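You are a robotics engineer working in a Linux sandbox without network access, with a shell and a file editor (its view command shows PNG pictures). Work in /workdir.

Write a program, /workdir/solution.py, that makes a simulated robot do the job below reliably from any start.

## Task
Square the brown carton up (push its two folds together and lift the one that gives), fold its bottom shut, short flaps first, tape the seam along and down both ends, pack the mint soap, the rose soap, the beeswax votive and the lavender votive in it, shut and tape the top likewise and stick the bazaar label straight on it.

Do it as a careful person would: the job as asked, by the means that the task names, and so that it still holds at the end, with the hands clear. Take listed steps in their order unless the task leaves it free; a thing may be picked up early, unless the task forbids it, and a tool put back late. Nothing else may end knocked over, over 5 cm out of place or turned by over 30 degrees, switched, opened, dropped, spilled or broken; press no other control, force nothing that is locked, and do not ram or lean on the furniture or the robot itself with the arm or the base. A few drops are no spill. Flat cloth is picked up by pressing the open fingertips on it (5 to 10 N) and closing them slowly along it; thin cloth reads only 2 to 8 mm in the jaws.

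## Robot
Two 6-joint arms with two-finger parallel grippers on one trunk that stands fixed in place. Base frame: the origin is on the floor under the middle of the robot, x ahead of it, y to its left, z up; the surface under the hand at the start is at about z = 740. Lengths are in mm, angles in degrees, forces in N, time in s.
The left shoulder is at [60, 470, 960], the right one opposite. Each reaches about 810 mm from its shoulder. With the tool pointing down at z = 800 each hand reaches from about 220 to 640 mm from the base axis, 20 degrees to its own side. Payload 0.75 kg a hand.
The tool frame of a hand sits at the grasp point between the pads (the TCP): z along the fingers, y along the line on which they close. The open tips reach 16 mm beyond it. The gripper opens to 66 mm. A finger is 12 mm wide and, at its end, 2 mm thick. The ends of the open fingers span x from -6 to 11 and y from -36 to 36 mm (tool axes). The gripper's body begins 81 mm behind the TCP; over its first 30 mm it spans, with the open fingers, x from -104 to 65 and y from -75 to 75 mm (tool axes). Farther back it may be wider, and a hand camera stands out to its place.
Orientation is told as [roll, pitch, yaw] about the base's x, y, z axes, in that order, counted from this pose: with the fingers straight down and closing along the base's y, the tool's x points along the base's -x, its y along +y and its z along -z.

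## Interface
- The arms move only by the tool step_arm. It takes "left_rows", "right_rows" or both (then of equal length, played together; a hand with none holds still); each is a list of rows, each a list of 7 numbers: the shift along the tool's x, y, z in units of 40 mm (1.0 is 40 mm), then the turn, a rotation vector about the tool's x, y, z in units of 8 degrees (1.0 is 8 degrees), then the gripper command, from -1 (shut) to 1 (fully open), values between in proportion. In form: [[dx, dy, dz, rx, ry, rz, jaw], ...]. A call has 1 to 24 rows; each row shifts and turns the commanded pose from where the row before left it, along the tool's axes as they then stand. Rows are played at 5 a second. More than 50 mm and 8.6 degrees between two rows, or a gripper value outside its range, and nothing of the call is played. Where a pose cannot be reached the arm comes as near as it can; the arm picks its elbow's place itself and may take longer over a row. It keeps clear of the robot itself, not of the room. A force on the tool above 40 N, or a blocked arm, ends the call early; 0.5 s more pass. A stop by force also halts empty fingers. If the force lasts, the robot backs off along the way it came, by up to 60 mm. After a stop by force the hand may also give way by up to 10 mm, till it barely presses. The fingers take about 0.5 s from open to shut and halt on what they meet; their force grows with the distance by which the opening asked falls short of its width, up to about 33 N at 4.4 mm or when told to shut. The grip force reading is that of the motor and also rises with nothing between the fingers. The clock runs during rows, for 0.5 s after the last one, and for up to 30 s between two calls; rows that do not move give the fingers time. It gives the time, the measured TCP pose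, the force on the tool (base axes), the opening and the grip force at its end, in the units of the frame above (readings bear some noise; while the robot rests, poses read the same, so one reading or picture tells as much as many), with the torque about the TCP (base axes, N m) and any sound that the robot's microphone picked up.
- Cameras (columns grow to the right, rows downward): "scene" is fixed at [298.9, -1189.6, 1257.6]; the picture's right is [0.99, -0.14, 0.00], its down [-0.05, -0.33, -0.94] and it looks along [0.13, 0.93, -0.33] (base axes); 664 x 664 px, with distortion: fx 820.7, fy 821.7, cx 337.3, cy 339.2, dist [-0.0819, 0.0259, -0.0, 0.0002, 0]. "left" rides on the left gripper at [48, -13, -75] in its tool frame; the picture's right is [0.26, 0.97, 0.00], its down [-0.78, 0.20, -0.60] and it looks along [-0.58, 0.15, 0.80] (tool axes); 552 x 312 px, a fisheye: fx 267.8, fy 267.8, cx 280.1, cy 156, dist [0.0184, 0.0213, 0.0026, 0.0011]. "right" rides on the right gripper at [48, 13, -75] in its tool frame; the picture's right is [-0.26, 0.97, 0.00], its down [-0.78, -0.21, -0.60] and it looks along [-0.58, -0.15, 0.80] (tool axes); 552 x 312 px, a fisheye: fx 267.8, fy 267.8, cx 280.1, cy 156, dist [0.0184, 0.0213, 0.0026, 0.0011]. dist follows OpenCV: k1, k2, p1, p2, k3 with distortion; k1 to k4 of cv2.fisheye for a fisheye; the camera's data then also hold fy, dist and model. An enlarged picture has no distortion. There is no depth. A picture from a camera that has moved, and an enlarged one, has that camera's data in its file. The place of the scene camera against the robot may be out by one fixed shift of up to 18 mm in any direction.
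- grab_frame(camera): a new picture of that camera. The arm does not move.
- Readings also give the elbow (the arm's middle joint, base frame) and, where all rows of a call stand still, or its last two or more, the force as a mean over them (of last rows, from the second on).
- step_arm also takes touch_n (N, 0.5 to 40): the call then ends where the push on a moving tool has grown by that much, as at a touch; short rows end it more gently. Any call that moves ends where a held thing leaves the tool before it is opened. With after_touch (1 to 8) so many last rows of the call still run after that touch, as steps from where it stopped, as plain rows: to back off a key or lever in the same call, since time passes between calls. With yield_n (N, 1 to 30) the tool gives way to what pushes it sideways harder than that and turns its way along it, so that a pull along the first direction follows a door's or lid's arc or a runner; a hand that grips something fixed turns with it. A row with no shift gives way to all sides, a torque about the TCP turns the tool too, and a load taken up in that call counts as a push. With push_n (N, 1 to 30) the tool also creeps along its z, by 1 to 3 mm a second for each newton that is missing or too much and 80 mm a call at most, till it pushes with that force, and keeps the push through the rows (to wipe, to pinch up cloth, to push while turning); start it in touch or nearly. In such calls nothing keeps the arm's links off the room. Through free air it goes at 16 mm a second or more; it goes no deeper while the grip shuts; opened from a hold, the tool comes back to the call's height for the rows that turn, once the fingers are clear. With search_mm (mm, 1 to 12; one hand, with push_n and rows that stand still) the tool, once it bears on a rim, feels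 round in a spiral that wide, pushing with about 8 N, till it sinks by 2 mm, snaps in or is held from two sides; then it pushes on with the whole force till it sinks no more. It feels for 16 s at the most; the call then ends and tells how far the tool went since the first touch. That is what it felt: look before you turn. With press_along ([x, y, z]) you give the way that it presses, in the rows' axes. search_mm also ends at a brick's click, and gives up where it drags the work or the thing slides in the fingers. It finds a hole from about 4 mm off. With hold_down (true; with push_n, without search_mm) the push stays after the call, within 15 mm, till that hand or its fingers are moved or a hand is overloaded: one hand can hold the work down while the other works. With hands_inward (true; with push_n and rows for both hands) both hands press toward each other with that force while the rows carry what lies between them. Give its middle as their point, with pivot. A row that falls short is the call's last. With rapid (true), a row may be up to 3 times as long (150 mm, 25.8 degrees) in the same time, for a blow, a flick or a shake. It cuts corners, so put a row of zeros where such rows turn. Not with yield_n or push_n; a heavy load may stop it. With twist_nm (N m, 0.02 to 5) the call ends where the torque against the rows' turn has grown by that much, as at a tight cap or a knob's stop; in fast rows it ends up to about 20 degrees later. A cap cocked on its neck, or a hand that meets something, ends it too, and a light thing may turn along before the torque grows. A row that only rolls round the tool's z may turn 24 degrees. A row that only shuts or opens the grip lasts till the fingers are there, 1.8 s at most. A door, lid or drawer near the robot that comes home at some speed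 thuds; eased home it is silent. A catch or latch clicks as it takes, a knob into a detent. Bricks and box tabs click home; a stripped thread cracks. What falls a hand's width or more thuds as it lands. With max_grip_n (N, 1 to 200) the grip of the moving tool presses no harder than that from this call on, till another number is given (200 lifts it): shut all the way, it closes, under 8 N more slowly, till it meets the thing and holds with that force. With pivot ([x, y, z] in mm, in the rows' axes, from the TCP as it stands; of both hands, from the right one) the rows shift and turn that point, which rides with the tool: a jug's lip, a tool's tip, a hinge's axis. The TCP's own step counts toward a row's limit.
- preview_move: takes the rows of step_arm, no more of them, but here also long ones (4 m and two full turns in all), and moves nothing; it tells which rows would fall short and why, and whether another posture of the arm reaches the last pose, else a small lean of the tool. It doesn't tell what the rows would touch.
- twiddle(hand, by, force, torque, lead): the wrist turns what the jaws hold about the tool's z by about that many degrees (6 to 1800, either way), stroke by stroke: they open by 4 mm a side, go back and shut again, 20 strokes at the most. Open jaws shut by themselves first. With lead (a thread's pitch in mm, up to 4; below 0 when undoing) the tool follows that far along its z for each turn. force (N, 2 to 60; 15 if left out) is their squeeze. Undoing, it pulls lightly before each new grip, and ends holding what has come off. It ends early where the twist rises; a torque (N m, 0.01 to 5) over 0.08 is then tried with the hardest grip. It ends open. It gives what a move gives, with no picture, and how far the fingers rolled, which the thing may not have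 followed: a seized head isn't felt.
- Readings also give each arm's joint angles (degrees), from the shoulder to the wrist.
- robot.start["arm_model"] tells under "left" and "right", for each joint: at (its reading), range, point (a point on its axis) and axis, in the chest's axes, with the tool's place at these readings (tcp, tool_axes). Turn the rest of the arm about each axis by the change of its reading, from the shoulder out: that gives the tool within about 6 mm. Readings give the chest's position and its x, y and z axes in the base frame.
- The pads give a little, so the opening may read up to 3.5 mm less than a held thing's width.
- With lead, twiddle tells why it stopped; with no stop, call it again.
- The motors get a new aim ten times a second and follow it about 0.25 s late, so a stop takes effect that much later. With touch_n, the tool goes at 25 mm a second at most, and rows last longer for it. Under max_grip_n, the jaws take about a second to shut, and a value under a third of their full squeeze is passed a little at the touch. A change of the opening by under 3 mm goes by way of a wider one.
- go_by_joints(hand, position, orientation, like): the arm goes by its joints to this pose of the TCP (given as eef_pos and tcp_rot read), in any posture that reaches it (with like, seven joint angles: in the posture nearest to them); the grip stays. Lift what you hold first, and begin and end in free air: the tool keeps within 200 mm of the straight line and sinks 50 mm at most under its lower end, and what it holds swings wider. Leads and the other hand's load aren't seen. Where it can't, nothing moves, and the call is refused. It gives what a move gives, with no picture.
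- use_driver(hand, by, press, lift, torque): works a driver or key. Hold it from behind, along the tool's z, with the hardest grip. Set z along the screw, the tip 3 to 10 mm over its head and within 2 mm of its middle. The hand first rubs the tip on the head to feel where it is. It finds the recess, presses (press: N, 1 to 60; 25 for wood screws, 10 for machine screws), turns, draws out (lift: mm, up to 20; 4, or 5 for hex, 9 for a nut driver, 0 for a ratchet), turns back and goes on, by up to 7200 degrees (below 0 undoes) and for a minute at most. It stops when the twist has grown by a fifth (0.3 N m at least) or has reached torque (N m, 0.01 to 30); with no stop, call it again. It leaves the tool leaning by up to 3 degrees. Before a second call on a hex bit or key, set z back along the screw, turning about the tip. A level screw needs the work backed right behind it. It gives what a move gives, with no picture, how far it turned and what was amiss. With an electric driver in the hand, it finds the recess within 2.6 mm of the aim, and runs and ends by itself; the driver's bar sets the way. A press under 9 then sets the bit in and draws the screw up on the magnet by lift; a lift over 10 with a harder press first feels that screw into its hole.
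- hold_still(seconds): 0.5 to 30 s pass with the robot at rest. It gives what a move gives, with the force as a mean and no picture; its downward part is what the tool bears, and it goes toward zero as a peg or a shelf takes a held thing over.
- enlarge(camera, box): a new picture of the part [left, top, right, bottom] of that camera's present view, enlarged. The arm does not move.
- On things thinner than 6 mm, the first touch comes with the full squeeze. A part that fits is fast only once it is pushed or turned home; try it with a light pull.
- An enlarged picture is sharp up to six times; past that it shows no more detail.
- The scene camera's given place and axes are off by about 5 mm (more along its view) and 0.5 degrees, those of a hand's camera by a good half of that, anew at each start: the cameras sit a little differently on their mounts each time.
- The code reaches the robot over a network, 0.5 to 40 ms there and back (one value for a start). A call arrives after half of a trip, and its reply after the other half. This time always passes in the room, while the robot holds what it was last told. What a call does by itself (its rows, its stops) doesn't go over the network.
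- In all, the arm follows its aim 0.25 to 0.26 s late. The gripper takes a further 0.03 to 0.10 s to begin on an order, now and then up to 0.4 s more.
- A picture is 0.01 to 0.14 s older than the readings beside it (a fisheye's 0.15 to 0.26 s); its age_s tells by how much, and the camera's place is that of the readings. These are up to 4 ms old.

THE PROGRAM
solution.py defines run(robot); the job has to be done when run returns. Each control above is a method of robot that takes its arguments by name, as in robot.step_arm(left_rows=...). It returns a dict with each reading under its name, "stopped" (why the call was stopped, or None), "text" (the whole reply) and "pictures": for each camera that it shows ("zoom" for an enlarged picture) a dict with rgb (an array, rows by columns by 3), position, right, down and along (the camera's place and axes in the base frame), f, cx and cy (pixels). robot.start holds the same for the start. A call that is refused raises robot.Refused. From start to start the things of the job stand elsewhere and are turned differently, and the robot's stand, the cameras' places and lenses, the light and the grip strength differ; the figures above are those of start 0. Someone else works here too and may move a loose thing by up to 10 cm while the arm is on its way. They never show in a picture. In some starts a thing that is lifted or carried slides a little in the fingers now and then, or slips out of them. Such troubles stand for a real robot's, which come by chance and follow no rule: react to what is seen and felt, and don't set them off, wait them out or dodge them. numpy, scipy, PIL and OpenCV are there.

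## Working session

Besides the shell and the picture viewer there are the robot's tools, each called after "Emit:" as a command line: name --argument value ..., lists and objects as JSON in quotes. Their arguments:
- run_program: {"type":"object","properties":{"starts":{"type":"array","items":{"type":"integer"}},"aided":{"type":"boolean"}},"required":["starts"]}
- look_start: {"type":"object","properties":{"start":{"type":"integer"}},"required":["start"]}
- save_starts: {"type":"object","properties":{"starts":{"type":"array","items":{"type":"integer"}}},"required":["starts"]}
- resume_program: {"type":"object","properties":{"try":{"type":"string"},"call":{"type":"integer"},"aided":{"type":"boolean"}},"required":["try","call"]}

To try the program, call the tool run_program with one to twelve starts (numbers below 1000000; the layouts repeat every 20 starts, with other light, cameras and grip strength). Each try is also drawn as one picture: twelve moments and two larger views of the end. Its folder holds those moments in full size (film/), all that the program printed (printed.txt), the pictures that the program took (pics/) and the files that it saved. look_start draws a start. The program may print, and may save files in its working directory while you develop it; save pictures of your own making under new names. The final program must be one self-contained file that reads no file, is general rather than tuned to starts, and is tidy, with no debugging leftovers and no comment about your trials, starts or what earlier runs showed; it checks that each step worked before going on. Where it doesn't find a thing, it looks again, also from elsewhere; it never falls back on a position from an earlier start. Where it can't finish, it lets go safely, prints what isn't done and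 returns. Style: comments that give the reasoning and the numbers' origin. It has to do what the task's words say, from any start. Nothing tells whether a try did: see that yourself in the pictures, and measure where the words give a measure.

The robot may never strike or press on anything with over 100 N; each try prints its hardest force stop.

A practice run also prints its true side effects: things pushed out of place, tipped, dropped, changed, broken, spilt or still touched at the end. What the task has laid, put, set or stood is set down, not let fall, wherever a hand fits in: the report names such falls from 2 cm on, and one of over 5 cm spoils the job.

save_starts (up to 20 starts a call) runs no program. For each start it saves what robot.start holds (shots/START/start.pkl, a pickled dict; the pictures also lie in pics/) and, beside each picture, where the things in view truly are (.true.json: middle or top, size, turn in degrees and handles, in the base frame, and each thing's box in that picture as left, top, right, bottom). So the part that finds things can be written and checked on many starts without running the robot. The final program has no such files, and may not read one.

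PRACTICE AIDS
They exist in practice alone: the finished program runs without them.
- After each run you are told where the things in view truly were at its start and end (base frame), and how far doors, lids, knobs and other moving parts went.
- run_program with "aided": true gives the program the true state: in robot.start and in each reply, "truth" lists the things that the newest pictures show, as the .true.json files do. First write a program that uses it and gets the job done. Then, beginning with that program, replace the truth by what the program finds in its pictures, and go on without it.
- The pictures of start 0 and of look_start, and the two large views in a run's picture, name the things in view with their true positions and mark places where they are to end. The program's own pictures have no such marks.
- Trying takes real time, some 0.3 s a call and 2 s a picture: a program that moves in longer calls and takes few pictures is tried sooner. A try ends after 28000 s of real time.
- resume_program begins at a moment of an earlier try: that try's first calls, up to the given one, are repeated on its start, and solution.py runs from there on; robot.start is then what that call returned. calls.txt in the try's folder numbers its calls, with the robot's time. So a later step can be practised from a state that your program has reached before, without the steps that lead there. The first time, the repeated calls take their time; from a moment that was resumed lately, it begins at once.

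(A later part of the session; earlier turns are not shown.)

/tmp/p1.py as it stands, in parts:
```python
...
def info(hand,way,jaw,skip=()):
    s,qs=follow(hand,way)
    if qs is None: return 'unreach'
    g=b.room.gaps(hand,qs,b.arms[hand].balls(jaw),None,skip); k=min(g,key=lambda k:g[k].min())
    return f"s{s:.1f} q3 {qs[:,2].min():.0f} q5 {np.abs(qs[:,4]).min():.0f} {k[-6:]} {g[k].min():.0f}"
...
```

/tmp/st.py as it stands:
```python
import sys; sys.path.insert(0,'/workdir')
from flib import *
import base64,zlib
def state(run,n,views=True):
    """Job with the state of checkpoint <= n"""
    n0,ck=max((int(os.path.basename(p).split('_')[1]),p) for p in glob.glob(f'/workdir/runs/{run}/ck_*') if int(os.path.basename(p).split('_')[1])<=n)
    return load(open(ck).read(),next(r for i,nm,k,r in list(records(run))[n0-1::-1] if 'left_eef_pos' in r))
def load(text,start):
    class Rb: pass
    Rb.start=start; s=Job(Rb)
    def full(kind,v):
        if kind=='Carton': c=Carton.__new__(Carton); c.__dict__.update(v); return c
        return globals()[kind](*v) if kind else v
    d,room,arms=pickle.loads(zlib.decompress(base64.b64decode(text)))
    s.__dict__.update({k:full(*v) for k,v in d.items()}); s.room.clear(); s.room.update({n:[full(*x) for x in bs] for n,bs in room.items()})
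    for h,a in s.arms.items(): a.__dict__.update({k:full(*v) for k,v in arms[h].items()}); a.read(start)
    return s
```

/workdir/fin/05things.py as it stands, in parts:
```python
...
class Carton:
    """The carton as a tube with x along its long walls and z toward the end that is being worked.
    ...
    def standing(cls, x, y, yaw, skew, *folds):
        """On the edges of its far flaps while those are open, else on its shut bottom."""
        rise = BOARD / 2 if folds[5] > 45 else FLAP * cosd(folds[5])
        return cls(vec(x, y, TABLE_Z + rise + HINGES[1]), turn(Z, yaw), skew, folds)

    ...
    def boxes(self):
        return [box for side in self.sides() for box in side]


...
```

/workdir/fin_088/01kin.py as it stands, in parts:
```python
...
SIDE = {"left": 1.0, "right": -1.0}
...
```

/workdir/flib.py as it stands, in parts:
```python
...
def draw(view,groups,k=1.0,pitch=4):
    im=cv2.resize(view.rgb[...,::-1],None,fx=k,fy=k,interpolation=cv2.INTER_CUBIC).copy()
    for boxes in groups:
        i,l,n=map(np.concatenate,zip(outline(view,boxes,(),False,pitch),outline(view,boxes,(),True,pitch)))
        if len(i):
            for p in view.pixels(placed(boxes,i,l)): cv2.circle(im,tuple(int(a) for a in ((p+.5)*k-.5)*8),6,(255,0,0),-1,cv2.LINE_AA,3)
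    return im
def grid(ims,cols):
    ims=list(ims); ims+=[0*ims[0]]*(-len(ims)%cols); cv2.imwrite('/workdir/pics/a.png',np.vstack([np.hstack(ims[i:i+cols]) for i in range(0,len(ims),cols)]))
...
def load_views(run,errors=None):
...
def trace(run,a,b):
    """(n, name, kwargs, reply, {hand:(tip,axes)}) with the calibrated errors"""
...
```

```bash
cd /workdir; sed -n '/push_open/,$p' runs/090_start44/log.txt | cut -c1-170 | head -32; echo ======; cut -c1-200 runs/090_start55/log.txt | tail -22; echo =====; sed -n '/\[40[0-9]\] is_taped/,/\[66[0-9]\]/p' runs/090_start57/log.txt | cut -c1-150 | head -60; echo ====; grep -A9 "\[82[0-9]\] press_wall" runs/090_start52/log.txt | cut -c1-150
```

```text
  [122] push_open
   [154] see [417. -66. -83.  79.] 0.88 226
   [165] see [ 415. -191.  133.   79.    3.    0.   -1.   -1.] 0.85 252
  [165] bend left 0
   [167] left bend a flap: gap -0 worth -8 az -38 lean 87
   [191] see [ 387. -160.  155.   90.   42.    2.   -1.   -1.] 0.86 301
  [191] crease_short 0
   [202] see [ 390. -147.  165.   89.   98.   -1.   -1.   -1.] 0.75 248
  [202] carry False
[202] trouble in fold the bottom's short flaps : no way is found to shift the carton
   [209] see [ 391. -147.  165.   89.  100.   -1.   -1.   -1.] 0.76 244
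  [224] carry False
[224] trouble in fold the bottom's short flaps : no way is found to shift the carton
   [230] see [ 391. -148.  165.   89.  101.    0.   -1.   -2.] 0.75 241
  [245] carry False
[245] trouble in fold the bottom's short flaps : no way is found to shift the carton
[245] TROUBLE fold the bottom's short flaps no way is found to shift the carton
======
  [49] take mint soap
   [58] left set the mint soap down: gap 16 worth 9 az -120 lean 28
   [77] right drag the carton: gap 27 worth -27 az 39 lean 5
  [89] take rose soap
   [98] right set the rose soap down: gap 15 worth -10 az 135 lean 28
  [125] push_open
   [147] see [320. -46. -49.   1.] 0.97 164
  [151] push_open
   [176] see [320. -48. -49.   1.] 0.97 159
  [180] push_open
  [201] SHORT left  row 4 (row 4: the arm would meet the robot's body; short by 10.0 mm and 0.0 degrees)
  [202] SHORT left  row 1 (row 1: the arm would meet the robot's body; short by 41.0 mm and 1.0 degrees)
  [203] SHORT left  row 1 (row 1: the arm would meet the robot's body; short by 50.0 mm and 1.0 degrees)
  [204] SHORT left  row 1 (row 1: the arm would meet the robot's body; short by 49.0 mm and 1.0 degrees)
  [205] SHORT left  row 1 (row 1: the arm would meet the robot's body; short by 49.0 mm and 1.0 degrees)
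  [206] SHORT left  row 1 (row 1: the arm would meet the robot's body; short by 50.0 mm and 1.0 degrees)
  [207] SHORT left  row 1 (row 1: the arm would meet the robot's body; short by 49.0 mm and 1.0 degrees)
  [208] STOP stopped in row 14 (right hand): the force on the tool passed its limit at 46 N (
[208] trouble in square the carton : the right hand was stopped: stopped in row 14 (right hand): the force on the tool passed its limit at 46 N (the readings are from after the stop); the commanded po
   [233] see [312. -31. -53.  51.] 0.93 229
[237] CAP square the carton push_open
=====
    [401] is_taped True 0
  [403] carry True
   [425] see [ 396. -203.  132.   94.   -0.   -3.   -0.    2.] 0.84 199
  [425] pull_apart
   [440] see [ 426. -151.  117.   92.    1.  -24.   -0.   -9.] 0.77 267
  [440] carry False
   [455] see [ 401. -199.  134.   93.    1.  -24.    1.  -10.] 0.77 228
  [455] bend right 3 -56
   [475] see [ 401. -197.  133.   93.    0.  -24.    1.  -21.] 0.57 172
   [477] see [ 401. -197.  134.   93.    0.    1.    1.  -20.] 0.7 248
[477] trouble in spread the top's long flaps : the long flaps do not stay spread
   [483] see [ 402. -198.  134.   94.   -0.   -0.    0.  -24.] 0.8 231
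  [498] pull_apart
   [514] see [ 403. -197.  133.   93.    1.  -22.    1.  -28.] 0.74 237
[514] t=1084 spread the top's long flaps | inside nan -47.0 tilt nan walls [87.4, 87.4, 92.6] bottom [89.8, 89.8, 90.1, 90.1] top [-0.1, 0.0, -23.4, -
  [514] take mint soap
   [524] right set the mint soap down: gap 7 worth -6 az 69 lean 26
    [537] see_packed True 0
   [542] see [ 404. -196.  133.   93.    0.  -23.    0.  -28.] 0.75 232
[542] t=1137 pack the mint soap [ 32.8 -31.1 -32.4] yaw 25 tilt 5
  [542] take rose soap
   [550] left set the rose soap down: gap 15 worth 9 az -120 lean 28
  [551] STOP stopped in row 9 (left hand): the held thing left the tool; the commanded pose i
[551] trouble in pack the rose soap : the left hand was stopped: stopped in row 9 (left hand): the held thing left the tool; the commanded pose is now
   [558] see [ 404. -196.  133.   94.    1.  -22.    0.  -28.] 0.73 227
  [582] take rose soap
  [585] take rose soap
  [590] take rose soap
[608] trouble in pack the rose soap : the rose soap is not to be seen
   [614] see [ 403. -196.  134.   93.    2.  -23.    1.  -28.] 0.77 258
  [638] take rose soap
[641] SKIP pack the rose soap take
[644] t=1375 pack the rose soap [ 245.8 -313.1  -29.4] yaw -134 tilt 90
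  [644] take beeswax votive
   [653] left set the beeswax votive down: gap 17 worth 9 az -105 lean 28
  [666] take beeswax votive
====
```

```bash
cd /tmp && cat g3.py g6.py; python3 g3.py "090_start57:rose soap:542:553" 2>&1 | cut -c1-160; python3 g6.py "090_start57:rose soap:left:544:553" 2>&1 | cut -c1-200; grep -B4 -A10 "\[857\] trouble" /workdir/runs/090_start52/log.txt | cut -c1-150
```

```text
from st import *
for arg in sys.argv[1:]:
    run,g,lo,hi=arg.split(':'); last=None; print(arg)
    for n,name,k,r in records(run):
        if not int(lo)<=n<=int(hi): continue
        for t in r.get('truth') or []:
            if t['name'].startswith(g):
                c=vec(*t['centre'])
                if last is None or norm(c-last)>4:
                    print('  ',n,name[:4],c.round(),round(t['yaw']),*[(vec(*r[h+'_eef_pos']).round(),r[h+'_opening']) for h in SIDE if 'left_eef_pos' in r]); last=c
from st import *
for arg in sys.argv[1:]:
    run,g,h,lo,hi=arg.split(':'); print(arg); c0=None
    for n,name,k,r,o in trace(run,int(lo),int(hi)):
        T=[t for t in r['truth'] if t['name'].startswith(g)]
        if not T or h+'_rows' not in k: continue
        t=T[0]; c=vec(*t['centre'])
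        if c0 is None: c0,Rs=c,turn(Z,t['yaw'])
        tip,A=o[h]
        print(n,len(k[h+'_rows']),'tip',((tip-c0)@Rs).round(),'z',(A[:,2]@Rs).round(2)*100,'y',(A[:,1]@Rs).round(2)*100,r[h+'_opening'],'thing',((c-c0)@Rs).round(),t['yaw'],r['stopped'])
090_start57:rose soap:542:553
   542 grab [450. 274. 753.] -162
   550 step [451. 274. 811.] -163 (array([451., 274., 824.]), 45.6) (array([ 311., -441., 1055.]), 66.1)
   551 step [461. 198. 763.] 0 (array([373., 139., 874.]), 10.5) (array([ 311., -441., 1056.]), 66.1)
090_start57:rose soap:left:544:553
545 10 tip [-1. -8. 68.] z [  1.  47. -88.] y [-100.    2.   -0.] 65.3 thing [0. 0. 0.] -162.0 None
547 3 tip [ 0. -2. 31.] z [  1.  46. -89.] y [-100.    1.   -1.] 65.3 thing [0. 0. 0.] -162.0 None
548 3 tip [-2.  8. -2.] z [  1.  47. -88.] y [-100.    1.   -0.] 65.3 thing [0. 0. 0.] -162.0 None
549 3 tip [-3.  9. -2.] z [  1.  47. -88.] y [-100.    1.    0.] 45.6 thing [-1.  0.  0.] -163.0 None
550 3 tip [-2.  9. 57.] z [  1.  46. -89.] y [-100.    1.   -1.] 45.6 thing [-1.  0. 58.] -163.0 None
551 11 tip [118. 113. 108.] z [ 28.  46. -84.] y [-85.  52.   0.] 10.5 thing [13. 76. 10.] 0.0 stopped in row 9 (left hand): the held thing left the tool; the commanded pose is now the measured one
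552 10 tip [118. 111. 222.] z [ 28.  47. -84.] y [-86.  52.  -0.] 0.1 thing [13. 76. 10.] 0.0 None
553 3 tip [118. 111. 223.] z [ 28.  46. -84.] y [-86.  51.  -1.] 65.9 thing [13. 76. 10.] 0.0 None
  [832] heard snap
   [853] see [ 397. -201.  133.   92.   95.   74.   90.   90.] 0.6 147
   [855] see [ 397. -204.  133.   92.   97.   83.   90.   92.] 0.66 205
   [857] see [ 399. -201.  133.   92.   95.   84.   90.   85.] 0.66 177
[857] trouble in shut and tape the top : the carton is not seen standing
   [864] see [ 398. -200.  133.   92.   95.   71.   90.   77.] 0.69 174
    [871] is_taped False 0
   [879] see [ 400. -201.  132.   92.   95.   86.   90.   94.] 0.9 94
    [893] fit_gun (array([-44., -18.,  -7.,  52.,   0.,  -0.]), np.float64(0.8)) 0
  [893] lay_strip
    [899] fit_gun (array([-49., -16.,  -6.,  52.,  -0.,  -0.]), np.float64(0.61)) 0
    [909] press_wall 10.5 1
  [910] heard snap, rip, rip
    [920] fit_gun (array([-51., -17.,  -5.,  51.,  -0.,   0.]), np.float64(0.56)) 0
    [920] steer -3 0
```

```bash
cd /tmp && cat > g17.py <<'E'
from st import *
V={v.info['n']:v for v in load_views('090_start52')}
ims=[]
for n in (853,855,857):
    c=Carton.standing(398,-201,133,92,90,90,90,90,90,90,90,90); ims.append(draw(V[n],[c.boxes()]))
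im=cv2.imread(glob.glob('/workdir/runs/090_start55/s*cap.jpg')[0]); ims.append(cv2.resize(im[150:525],(552,312)))
grid(ims,2); print([n for n in V if 845<n<860])
for n,name,k,r,o in trace('090_start55',120,209):
    if name=='step_arm' and (n in range(123,143) or n>194):
        T={t['name']:t for t in r['truth']}; w=T.get('brown carton left wall',{})
        print(n,[(h[0],len(k[h+'_rows'])) for h in SIDE if h+'_rows' in k],o['left'][0].round(),o['right'][0].round(),w.get('now'),w.get('pivot'))
E
python3 g17.py | cut -c1-150
```

```text
[846, 849, 853, 855, 857]
123 [('r', 1)] [346. -83. 813.] [ 611. -375.  813.] 2.0 [456.0, -194.0, 749.0]
126 [('l', 7)] [347. -85. 754.] [ 611. -374.  813.] 2.0 [456.0, -194.0, 749.0]
127 [('l', 1)] [347. -85. 754.] [ 611. -374.  813.] 2.0 [456.0, -194.0, 749.0]
128 [('l', 1)] [347. -86. 753.] [ 611. -374.  813.] 2.0 [456.0, -194.0, 749.0]
129 [('l', 1)] [348. -87. 754.] [ 611. -374.  813.] 2.0 [456.0, -194.0, 749.0]
130 [('r', 9)] [348. -87. 754.] [ 610. -374.  743.] 2.0 [456.0, -194.0, 749.0]
131 [('r', 1)] [348. -87. 754.] [ 613. -374.  744.] 2.0 [456.0, -194.0, 749.0]
132 [('r', 1)] [348. -87. 754.] [ 609. -372.  744.] 2.0 [456.0, -194.0, 749.0]
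133 [('r', 1)] [348. -86. 754.] [ 604. -369.  744.] 2.0 [453.0, -191.0, 749.0]
134 [('r', 1)] [348. -86. 754.] [ 601. -366.  744.] 2.0 [450.0, -188.0, 749.0]
135 [('r', 1)] [348. -87. 753.] [ 597. -362.  744.] 2.0 [447.0, -183.0, 749.0]
136 [('r', 1)] [348. -87. 753.] [ 592. -358.  744.] 2.0 [443.0, -178.0, 749.0]
137 [('r', 1)] [348. -87. 753.] [ 589. -354.  744.] 2.0 [440.0, -175.0, 749.0]
138 [('l', 3), ('r', 3)] [354. -84. 754.] [ 575. -331.  756.] 2.0 [423.0, -158.0, 749.0]
139 [('l', 3), ('r', 3)] [362. -85. 758.] [ 560. -303.  764.] 2.0 [421.0, -155.0, 749.0]
140 [('l', 4), ('r', 4)] [362. -85. 758.] [ 553. -303.  800.] 2.0 [421.0, -155.0, 749.0]
141 [('l', 7), ('r', 7)] [350. -87. 754.] [ 612. -376.  746.] 2.0 [421.0, -155.0, 749.0]
142 [('l', 6), ('r', 6)] [347. -81. 810.] [ 610. -375.  807.] 2.0 [421.0, -155.0, 749.0]
195 [('l', 3), ('r', 3)] [313. -46. 743.] [ 559. -336.  766.] 10.5 [417.0, -156.0, 771.0]
196 [('l', 4), ('r', 4)] [313. -46. 743.] [ 551. -327.  805.] 26.1 [409.0, -146.0, 810.0]
197 [('l', 4), ('r', 4)] [312. -45. 741.] [ 537. -312.  836.] 40.6 [395.0, -131.0, 841.0]
198 [('l', 4), ('r', 4)] [311. -44. 741.] [ 519. -290.  862.] 55.3 [376.0, -110.0, 867.0]
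199 [('l', 6), ('r', 6)] [310. -39. 742.] [ 488. -253.  883.] 74.3 [346.0, -72.0, 889.0]
200 [('l', 5), ('r', 5)] [310. -39. 742.] [ 459. -217.  889.] 92.6 [315.0, -37.0, 896.0]
201 [('l', 10)] [292. -26. 776.] [ 455. -213.  889.] 94.3 [311.0, -32.0, 893.0]
202 [('l', 6)] [292. -26. 776.] [ 455. -212.  889.] 94.4 [311.0, -32.0, 893.0]
203 [('l', 5)] [292. -26. 776.] [ 455. -212.  889.] 94.5 [311.0, -31.0, 893.0]
204 [('l', 4)] [292. -26. 776.] [ 455. -212.  889.] 94.6 [311.0, -31.0, 893.0]
205 [('l', 3)] [292. -26. 776.] [ 455. -212.  889.] 94.7 [311.0, -31.0, 893.0]
206 [('l', 2)] [292. -26. 776.] [ 454. -212.  889.] 94.7 [311.0, -31.0, 893.0]
207 [('l', 1)] [292. -26. 776.] [ 454. -212.  889.] 94.8 [310.0, -31.0, 893.0]
208 [('r', 24)] [292. -23. 776.] [ 456. -185.  885.] 104.9 [298.0, -15.0, 889.0]
209 [('r', 10)] [292. -23. 776.] [ 453. -185.  991.] 50.0 [372.0, -104.0, 859.0]
```

View /workdir/pics/a.png

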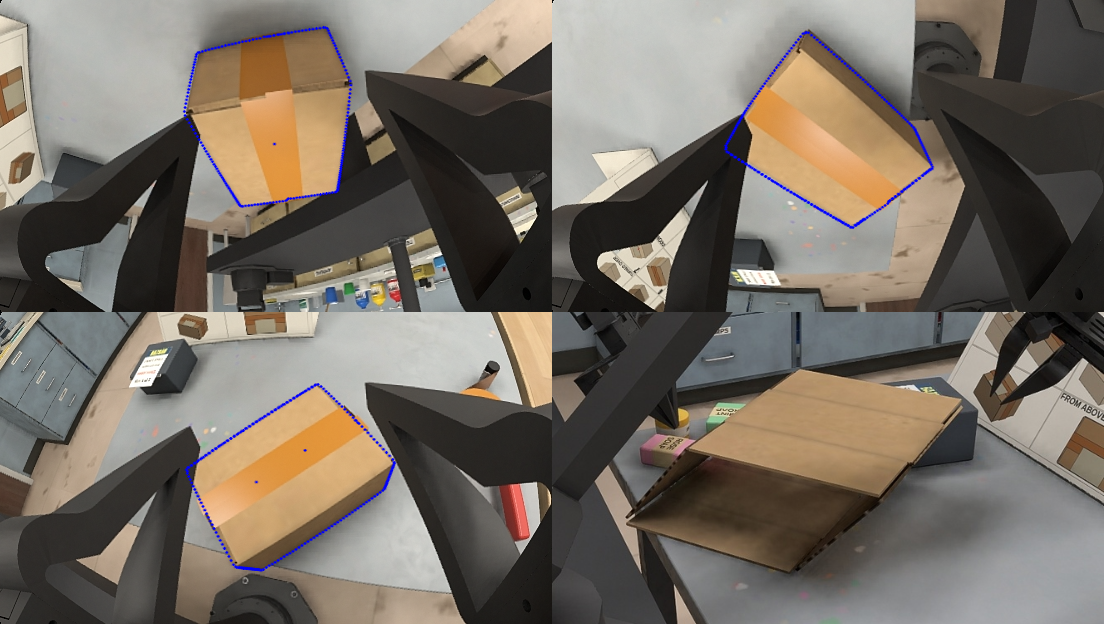

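```bash
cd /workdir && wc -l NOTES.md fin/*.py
```

```text
    64 NOTES.md
   160 fin/01kin.py
    98 fin/02room.py
   276 fin/03see.py
   301 fin/04arm.py
   166 fin/05things.py
   188 fin/06find.py
   187 fin/07goods.py
   269 fin/08open.py
   220 fin/09flaps.py
   246 fin/10tape.py
    98 fin/11pack.py
   123 fin/12label.py
    76 fin/13job.py
  2472 total
```

```bash
cd /workdir && cat fin/10*.py
```

```text
# ---------------------------------------------------------------- taping

GUN_Z = 769.0      # the middle of the lying gun, about which the next two points are given
GRIP, ROLLER = vec(-48, -17.3, -5), vec(141.5, -50.5, 0)
GUN_LEAN, GUN_DROOP = 42.0, 11.0      # lifted, the gun sinks between the pads till its handle meets the palm
GUN_SAG = vec(0, -0.35, -0.2, 0, 0, 0)
GUN_BALLS = np.array([(36, 9, 0, 58), (135, -45, 0, 32), (95, -25, 0, 32), (-140, -17, 0, 20), (-100, -17, 0, 20)], float)

# The roller's way as (along the seam, above the top, the gun's tilt, forces along and down); its radius is 12.
# Tape sticks only to a wall that the roller meets first, and the blade clears the far corner only from -60 on.
END_WALL, TAPE_DOWN = LONG / 2 + BOARD, 52.0      # the leaflet shows the tape half way down the ends
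STRIP_START = [(-150, 20, 15), (-145, -TAPE_DOWN, 15), (-122, -TAPE_DOWN, 15), (-122, -10, 12)]
STRIP_MIDDLE = [(-50, 5, -8, 1, 4), (0, 5, -15, 1, 4), (90, 5, -15, 1, 4), (88, 6, -60, 0, 2)]
STRIP_END = [(122, 0, -62), (122, -45, -62), (152, -45, -60), (160, 30, -52), (140, 70, -40)]
CREEP = 5.0      # pressed on a wall, the gun creeps sideways between the pads by 0 to 10 mm, always to the same side


def gun_way(place):
    """The right hand's way to the lying gun's handle, from behind, and up with it."""
    p, R = level(place, GUN_Z) + turn(Z, place[2]) @ GRIP, aim(place[2], GUN_LEAN, 180)
    return [Row(p - R[:, 2] * 70 + Z * 30, R, 50), Row(p - R[:, 2] * 40, R), Row(p, R), Row(p + Z * 75, R)]


def gun_in_hand(x):
    """The gun's middle and axes in the tool's frame, from the grip's place on it and the tool's turns against it."""
    axes = (from_rotvec(vec(x[4], 0, x[5])) @ aim(0, x[3], 180)).T
    return -axes @ x[:3], axes


def tape_contrast(view, c):
    """By what share the colour along the strip differs from the card's on both sides; NaN where it is not seen.

    Bare card gives under 0.05. Tape gives 0.3 to 0.8, and down to 0.1 where glare bleaches it.
    """
    marks = np.r_[np.arange(-TAPE_DOWN, -7, 3) - END_WALL, np.arange(-105, 106, 3), np.arange(7, TAPE_DOWN + 1, 3) + END_WALL]
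    along, down = np.clip(marks, -END_WALL, END_WALL), np.maximum(np.abs(marks) - END_WALL, 0)
    middles = c.top + np.outer(along, c.R[:, 0]) - np.outer(down, Z)
    across = np.add.outer((-36, -13, 13, 36), np.arange(-4, 5))      # the tape is 48 wide, and the seam is left out
    pixels = view.pixels(middles[:, None] + np.outer(across, c.R[:, 1]))
    colours = [sample(np.where(view.blind, np.nan, np.log(channel + 10)), pixels) for channel in cv2.split(np.float32(view.rgb))]
    bands = np.median(np.reshape(colours, (3, len(marks), *across.shape)), -1)
    facing = (down == 0) | (np.sign(along) * ((view.p - middles) @ c.R[:, 0]) > 60)
    return np.where(facing, norm((bands @ vec(-0.5, 0.5, 0.5, -0.5)).T), np.nan)


class Taper(Folder):
    """Works the tape gun with the right hand."""

    def __init__(self, robot):
        super().__init__(robot)
        self.gun, self.gun_place = gun_in_hand(vec(*GRIP, GUN_LEAN + GUN_DROOP, 0, 0)), None
        self.mark, self.aside = None, 0.0      # where the roller is wanted, and how far across the seam to aim for that
        self.flaws = []

    def fit_gun(self):
        """How the gun sits in the fingers; a strong grip lets it droop less."""
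        arm, view = self.right, self.look("right")

        def model(x):
            p, R = gun_in_hand(x)
            p, R = arm.at + arm.axes @ (p - R @ Z * GUN_Z), arm.axes @ R
            return [(view, colour, moved(boxes, p, R), moved(screens, p, R)) for colour, boxes, screens in KINDS["tape gun"].parts]

        return max((fit(model, (*GRIP, GUN_LEAN + droop, 0, 0), (8, 1, 4, 6, 2, 2)) for droop in (GUN_DROOP, 5, -1)),
                   key=lambda found: found.share)

    def see_gun_in_hand(self):
        """Notes how the gun sits in the fingers; tells whether it is there."""
        arm, found = self.right, self.fit_gun()
        self.gun = p, R = gun_in_hand(found.x)
        arm.load = np.column_stack([p + GUN_BALLS[:, :3] @ R.T, GUN_BALLS[:, 3]])
        return 16 < arm.opening < 28 and found.count > 20

    def take_gun(self):
        for _ in range(4):
            self.find("tape gun")
            place = self.places["tape gun"]
            self.begin(self.choose("right", [(gun_way(place), 0)], 50, ("tape gun",)), "grip the tape gun")
            if self.find("tape gun", [self.look("right")]) > 12 or norm(self.right.p - gun_way(place)[0].p) > 1:
                continue
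            way = gun_way(self.places["tape gun"])
            self.move("right", way[1], speed=80)
            self.settle("right")
            self.move("right", way[2], speed=80)
            self.move("right", Row(jaw=SHUT), STAY, STAY, STAY, max_grip_n=200)
            if 16 < self.right.opening < 28:      # the handle is 22 thick
                self.right.bias = self.right.bias + GUN_SAG
                if not self.move("right", way[3], STAY, speed=80, may_stop=True) and self.see_gun_in_hand():
                    self.gun_place = self.places["tape gun"] if self.gun_place is None else self.gun_place
                    self.forget("tape gun")
                    return
                self.move("right", way[2])
                self.drop_gun()
            self.move("right", Row(jaw=50), STAY, *way[1::-1])
        raise Trouble("the tape gun could not be taken")

    def drop_gun(self):
        self.right.bias, self.right.load = self.right.bias - GUN_SAG, NO_LOAD

    def put_gun(self):
        """Lays the gun where it was. Its nose lands first, and it turns level between the pads."""
        p, R = self.gun
        grip = -R.T @ p
        way = gun_way(self.gun_place + level(turn(Z, self.gun_place[2]) @ (grip - GRIP), 0))
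        if self.right.opening > 10:      # else it has slipped out
            self.begin(self.choose("right", [([way[3]], 0)], 22), "lay the tape gun down")
            self.move("right", Row(way[2].p + Z * ((grip - GRIP)[2] + 9)), speed=60)
            self.feel("right", -Z, 21, lag=2)
            self.move("right", Row(jaw=50), STAY, STAY)
            self.drop_gun()
            self.move("right", Row(self.right.p + Z * 6), *way[1::-1], speed=80)
        else:
            self.drop_gun()
        self.note("tape gun", self.gun_place)
        self.find("tape gun", [self.look("right")])

    def rolling(self, along, up, tilt, push_along=0.0, push_down=0.0):
        """The tool's pose for a mark of the roller's way."""
        e, (p, R) = self.carton.out(1) @ turn(Z, 90), self.gun
        nose, back = e * sind(tilt) - Z * cosd(tilt), -e * cosd(tilt) - Z * sind(tilt)
        axes = np.column_stack([nose, back, np.cross(nose, back)]) @ R.T
        roller = self.carton.top + e * along + np.cross(Z, e) * self.aside + Z * up
        return Row(roller - axes @ (p + R @ ROLLER), axes, SHUT, e * push_along - Z * push_down)

    def roller(self, p, R):
        """The roller's place as (along, across, up) with the gun sitting like that in the fingers."""
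        return (self.right.at + self.right.axes @ (p + R @ ROLLER) - self.carton.top) @ self.carton.R

    def roll(self, *marks, speed=50.0):
        """Takes the roller through the marks, and gives its place."""
        way = []
        for a, b in zip([self.mark, *marks], marks):
            # The gun turns about its roller, which straight legs of the tool follow only if they are short.
            a, b = (np.pad(vec(*mark), (0, 5 - len(mark))) for mark in (a, b))
            way += [self.rolling(*mark) for mark in np.linspace(a, b, int(abs(a[2] - b[2]) / 6) + 2)[1:]]
        self.move("right", *way, speed=speed)
        self.mark = marks[-1]
        return self.roller(*self.gun)

    def steer(self):
        """Aims the roller back over the seam; tape that runs over 17 mm beside it does not hold."""
        found = self.fit_gun()
        off = self.roller(*gun_in_hand(found.x) if sound(found) else self.gun)[1]
        self.aside -= np.clip(off + CREEP, -12, 12)

    def press_wall(self, mark, opening):
        """Presses the roller on an end wall till the handle prises the jaws 1 mm apart; gives the mark for that.

        The tape needs about 3 N. The force reading cannot tell that, but the grip gives way at about 4.
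        """
        along, up, tilt = mark
        for force in np.arange(3, 15, 1.25):
            # Where the gun lies flat, it tips as the grip gives, and its roller would sink.
            mark = along, up + force / 2 * (tilt < 0), tilt, -force * np.sign(along)
            self.roll(mark, mark, speed=30)
            if self.right.opening > opening + 1:
                break
        return mark

    def holding_plan(self, strip):
        """The left hand's way to press the carton down behind the roller, clear of the gun at the far wall."""
        c = self.carton
        points, radii = arm_balls("right", strip.qs[-len(strip.qs) // 3::2], self.right.balls(22))
        other = points.reshape(-1, 3), np.tile(radii, len(points))
        options = []
        for along, yaw, lean, roll in product((35, 15, -5), range(0, 60, 10), (45, 55, 65), (180, 0)):
            R = aim(c.yaw + 90 + yaw, lean, roll)
            options.append(([tip_row(c.by_hinge(3, inward, up, along), R, SHUT, -Z * force)
                             for inward, up, force in ((-20, 60, 0), (58, 25, 0), (58, 3, 0), (58, 3, 13))], along / 10))
        return self.choose("left", options, SHUT, ("carton",), other=other)

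    def is_taped(self):
        """Whether the tape runs without a gap from one end wall to the other."""
        c, shown = self.carton, False
        if min(c.folds[[1, 3]]) < 78:
            return False
        for right, left in ((0, 165), (-30, 135)):
            for hand, toward, end in (("right", right, -1), ("left", left, 1)):
                self.park(*set(SIDE) - {hand})
                view = self.look_at(hand, c.top + c.R[:, 0] * END_WALL * end, 270, c.yaw + toward, 52)
                contrast = tape_contrast(view, c)
                beside = np.pad(contrast, 3, "edge")      # a narrow gap is blurred, but still shows as a dip
                shown |= (contrast > 0.09) & ~(contrast < 0.55 * np.minimum(beside[:-6], beside[6:]))
            if shown.all():
                return True
        return False

    def seal(self):
        """Shuts the long flaps and tapes them; a strip with a gap is covered by another."""
        for _ in range(4):
            if self.is_taped():
                return
            self.shut_long_flaps()
            self.take_gun()
            self.lay_strip()
            self.put_gun()
            self.park("left")
            self.see_carton({}, {1: 45, 3: 45}, looks=END_LOOKS)
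        if min(self.carton.folds[[1, 3]]) < 78:
            raise Trouble("the tape does not hold the flaps")
        if not self.is_taped():
            self.flaws.append("one strip of tape has a gap")

    def lay_strip(self):
        """Lays tape from the near end wall over the seam and down the far one, while the left hand holds the carton."""
        self.aside, marks = -CREEP, STRIP_START + STRIP_MIDDLE + STRIP_END
        plan = self.choose("right", [([self.rolling(*mark) for mark in marks], 0)], 22, ("carton",))
        self.begin(plan, "run the tape gun over the carton")
        hold = self.holding_plan(plan)
        if hold is None or not self.see_gun_in_hand():
            raise Trouble("the tape cannot be laid")
        self.heard, self.mark = "", STRIP_START[0]
        self.roll(STRIP_START[1], speed=80)
        self.settle("right")
        opening = self.right.opening
        force = self.press_wall(STRIP_START[2], opening)[3]
        wall = self.roll((*STRIP_START[3], force), speed=30)[0]
        # Pressed on the wall, the roller jumps forward as it tops the corner. It is set down close to that.
        for up in range(-6, 25, 3):
            if self.roll((STRIP_START[3][0], up, 10, force))[0] > wall + 14:
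                break
        self.roll((-98, up, 8), (-98, 5, 5, 0, 4), (-96, 5, 5, 0, 4), speed=25)
        self.steer()
        self.roll(*STRIP_MIDDLE[:2])
        # Half the strip holds the flaps while the left hand moves round behind the roller.
        self.move("left", Row(push=NIL), Row(self.left.p + Z * 30), speed=80)
        self.go("left", hold.way[0], hold.qs[0])
        self.roll(*STRIP_MIDDLE[2:])
        self.steer()
        self.move("left", *hold.way[1:], STAY)
        top = max(self.roll((92, 6, -60, 1, 2))[2], 8)
        for along in range(96, 150, 4):
            if top - self.roll((along, 6, -60, 1, 2))[2] > 5:
                break
        # The roller has dropped off the corner. The tape bridges the gap only if the wall is met close below that.
        up = -11 - self.roll((along, 0, -62))[2]
        self.steer()
        along, up, *rest = self.press_wall((STRIP_END[0][0], up, -62), opening)
        self.roll((along, up - 48, *rest), speed=20)
        self.roll(*STRIP_END[2:], speed=60)
        # The tape rips as it comes off the roll and snaps where it ends; the carton is not let go while it hangs on it.
        if self.heard.rfind("snap") <= self.heard.rfind("rip"):
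            self.roll((120, 130, -30), speed=60)
        self.move("left", Row(push=NIL), *hold.way[1::-1], speed=80)
```

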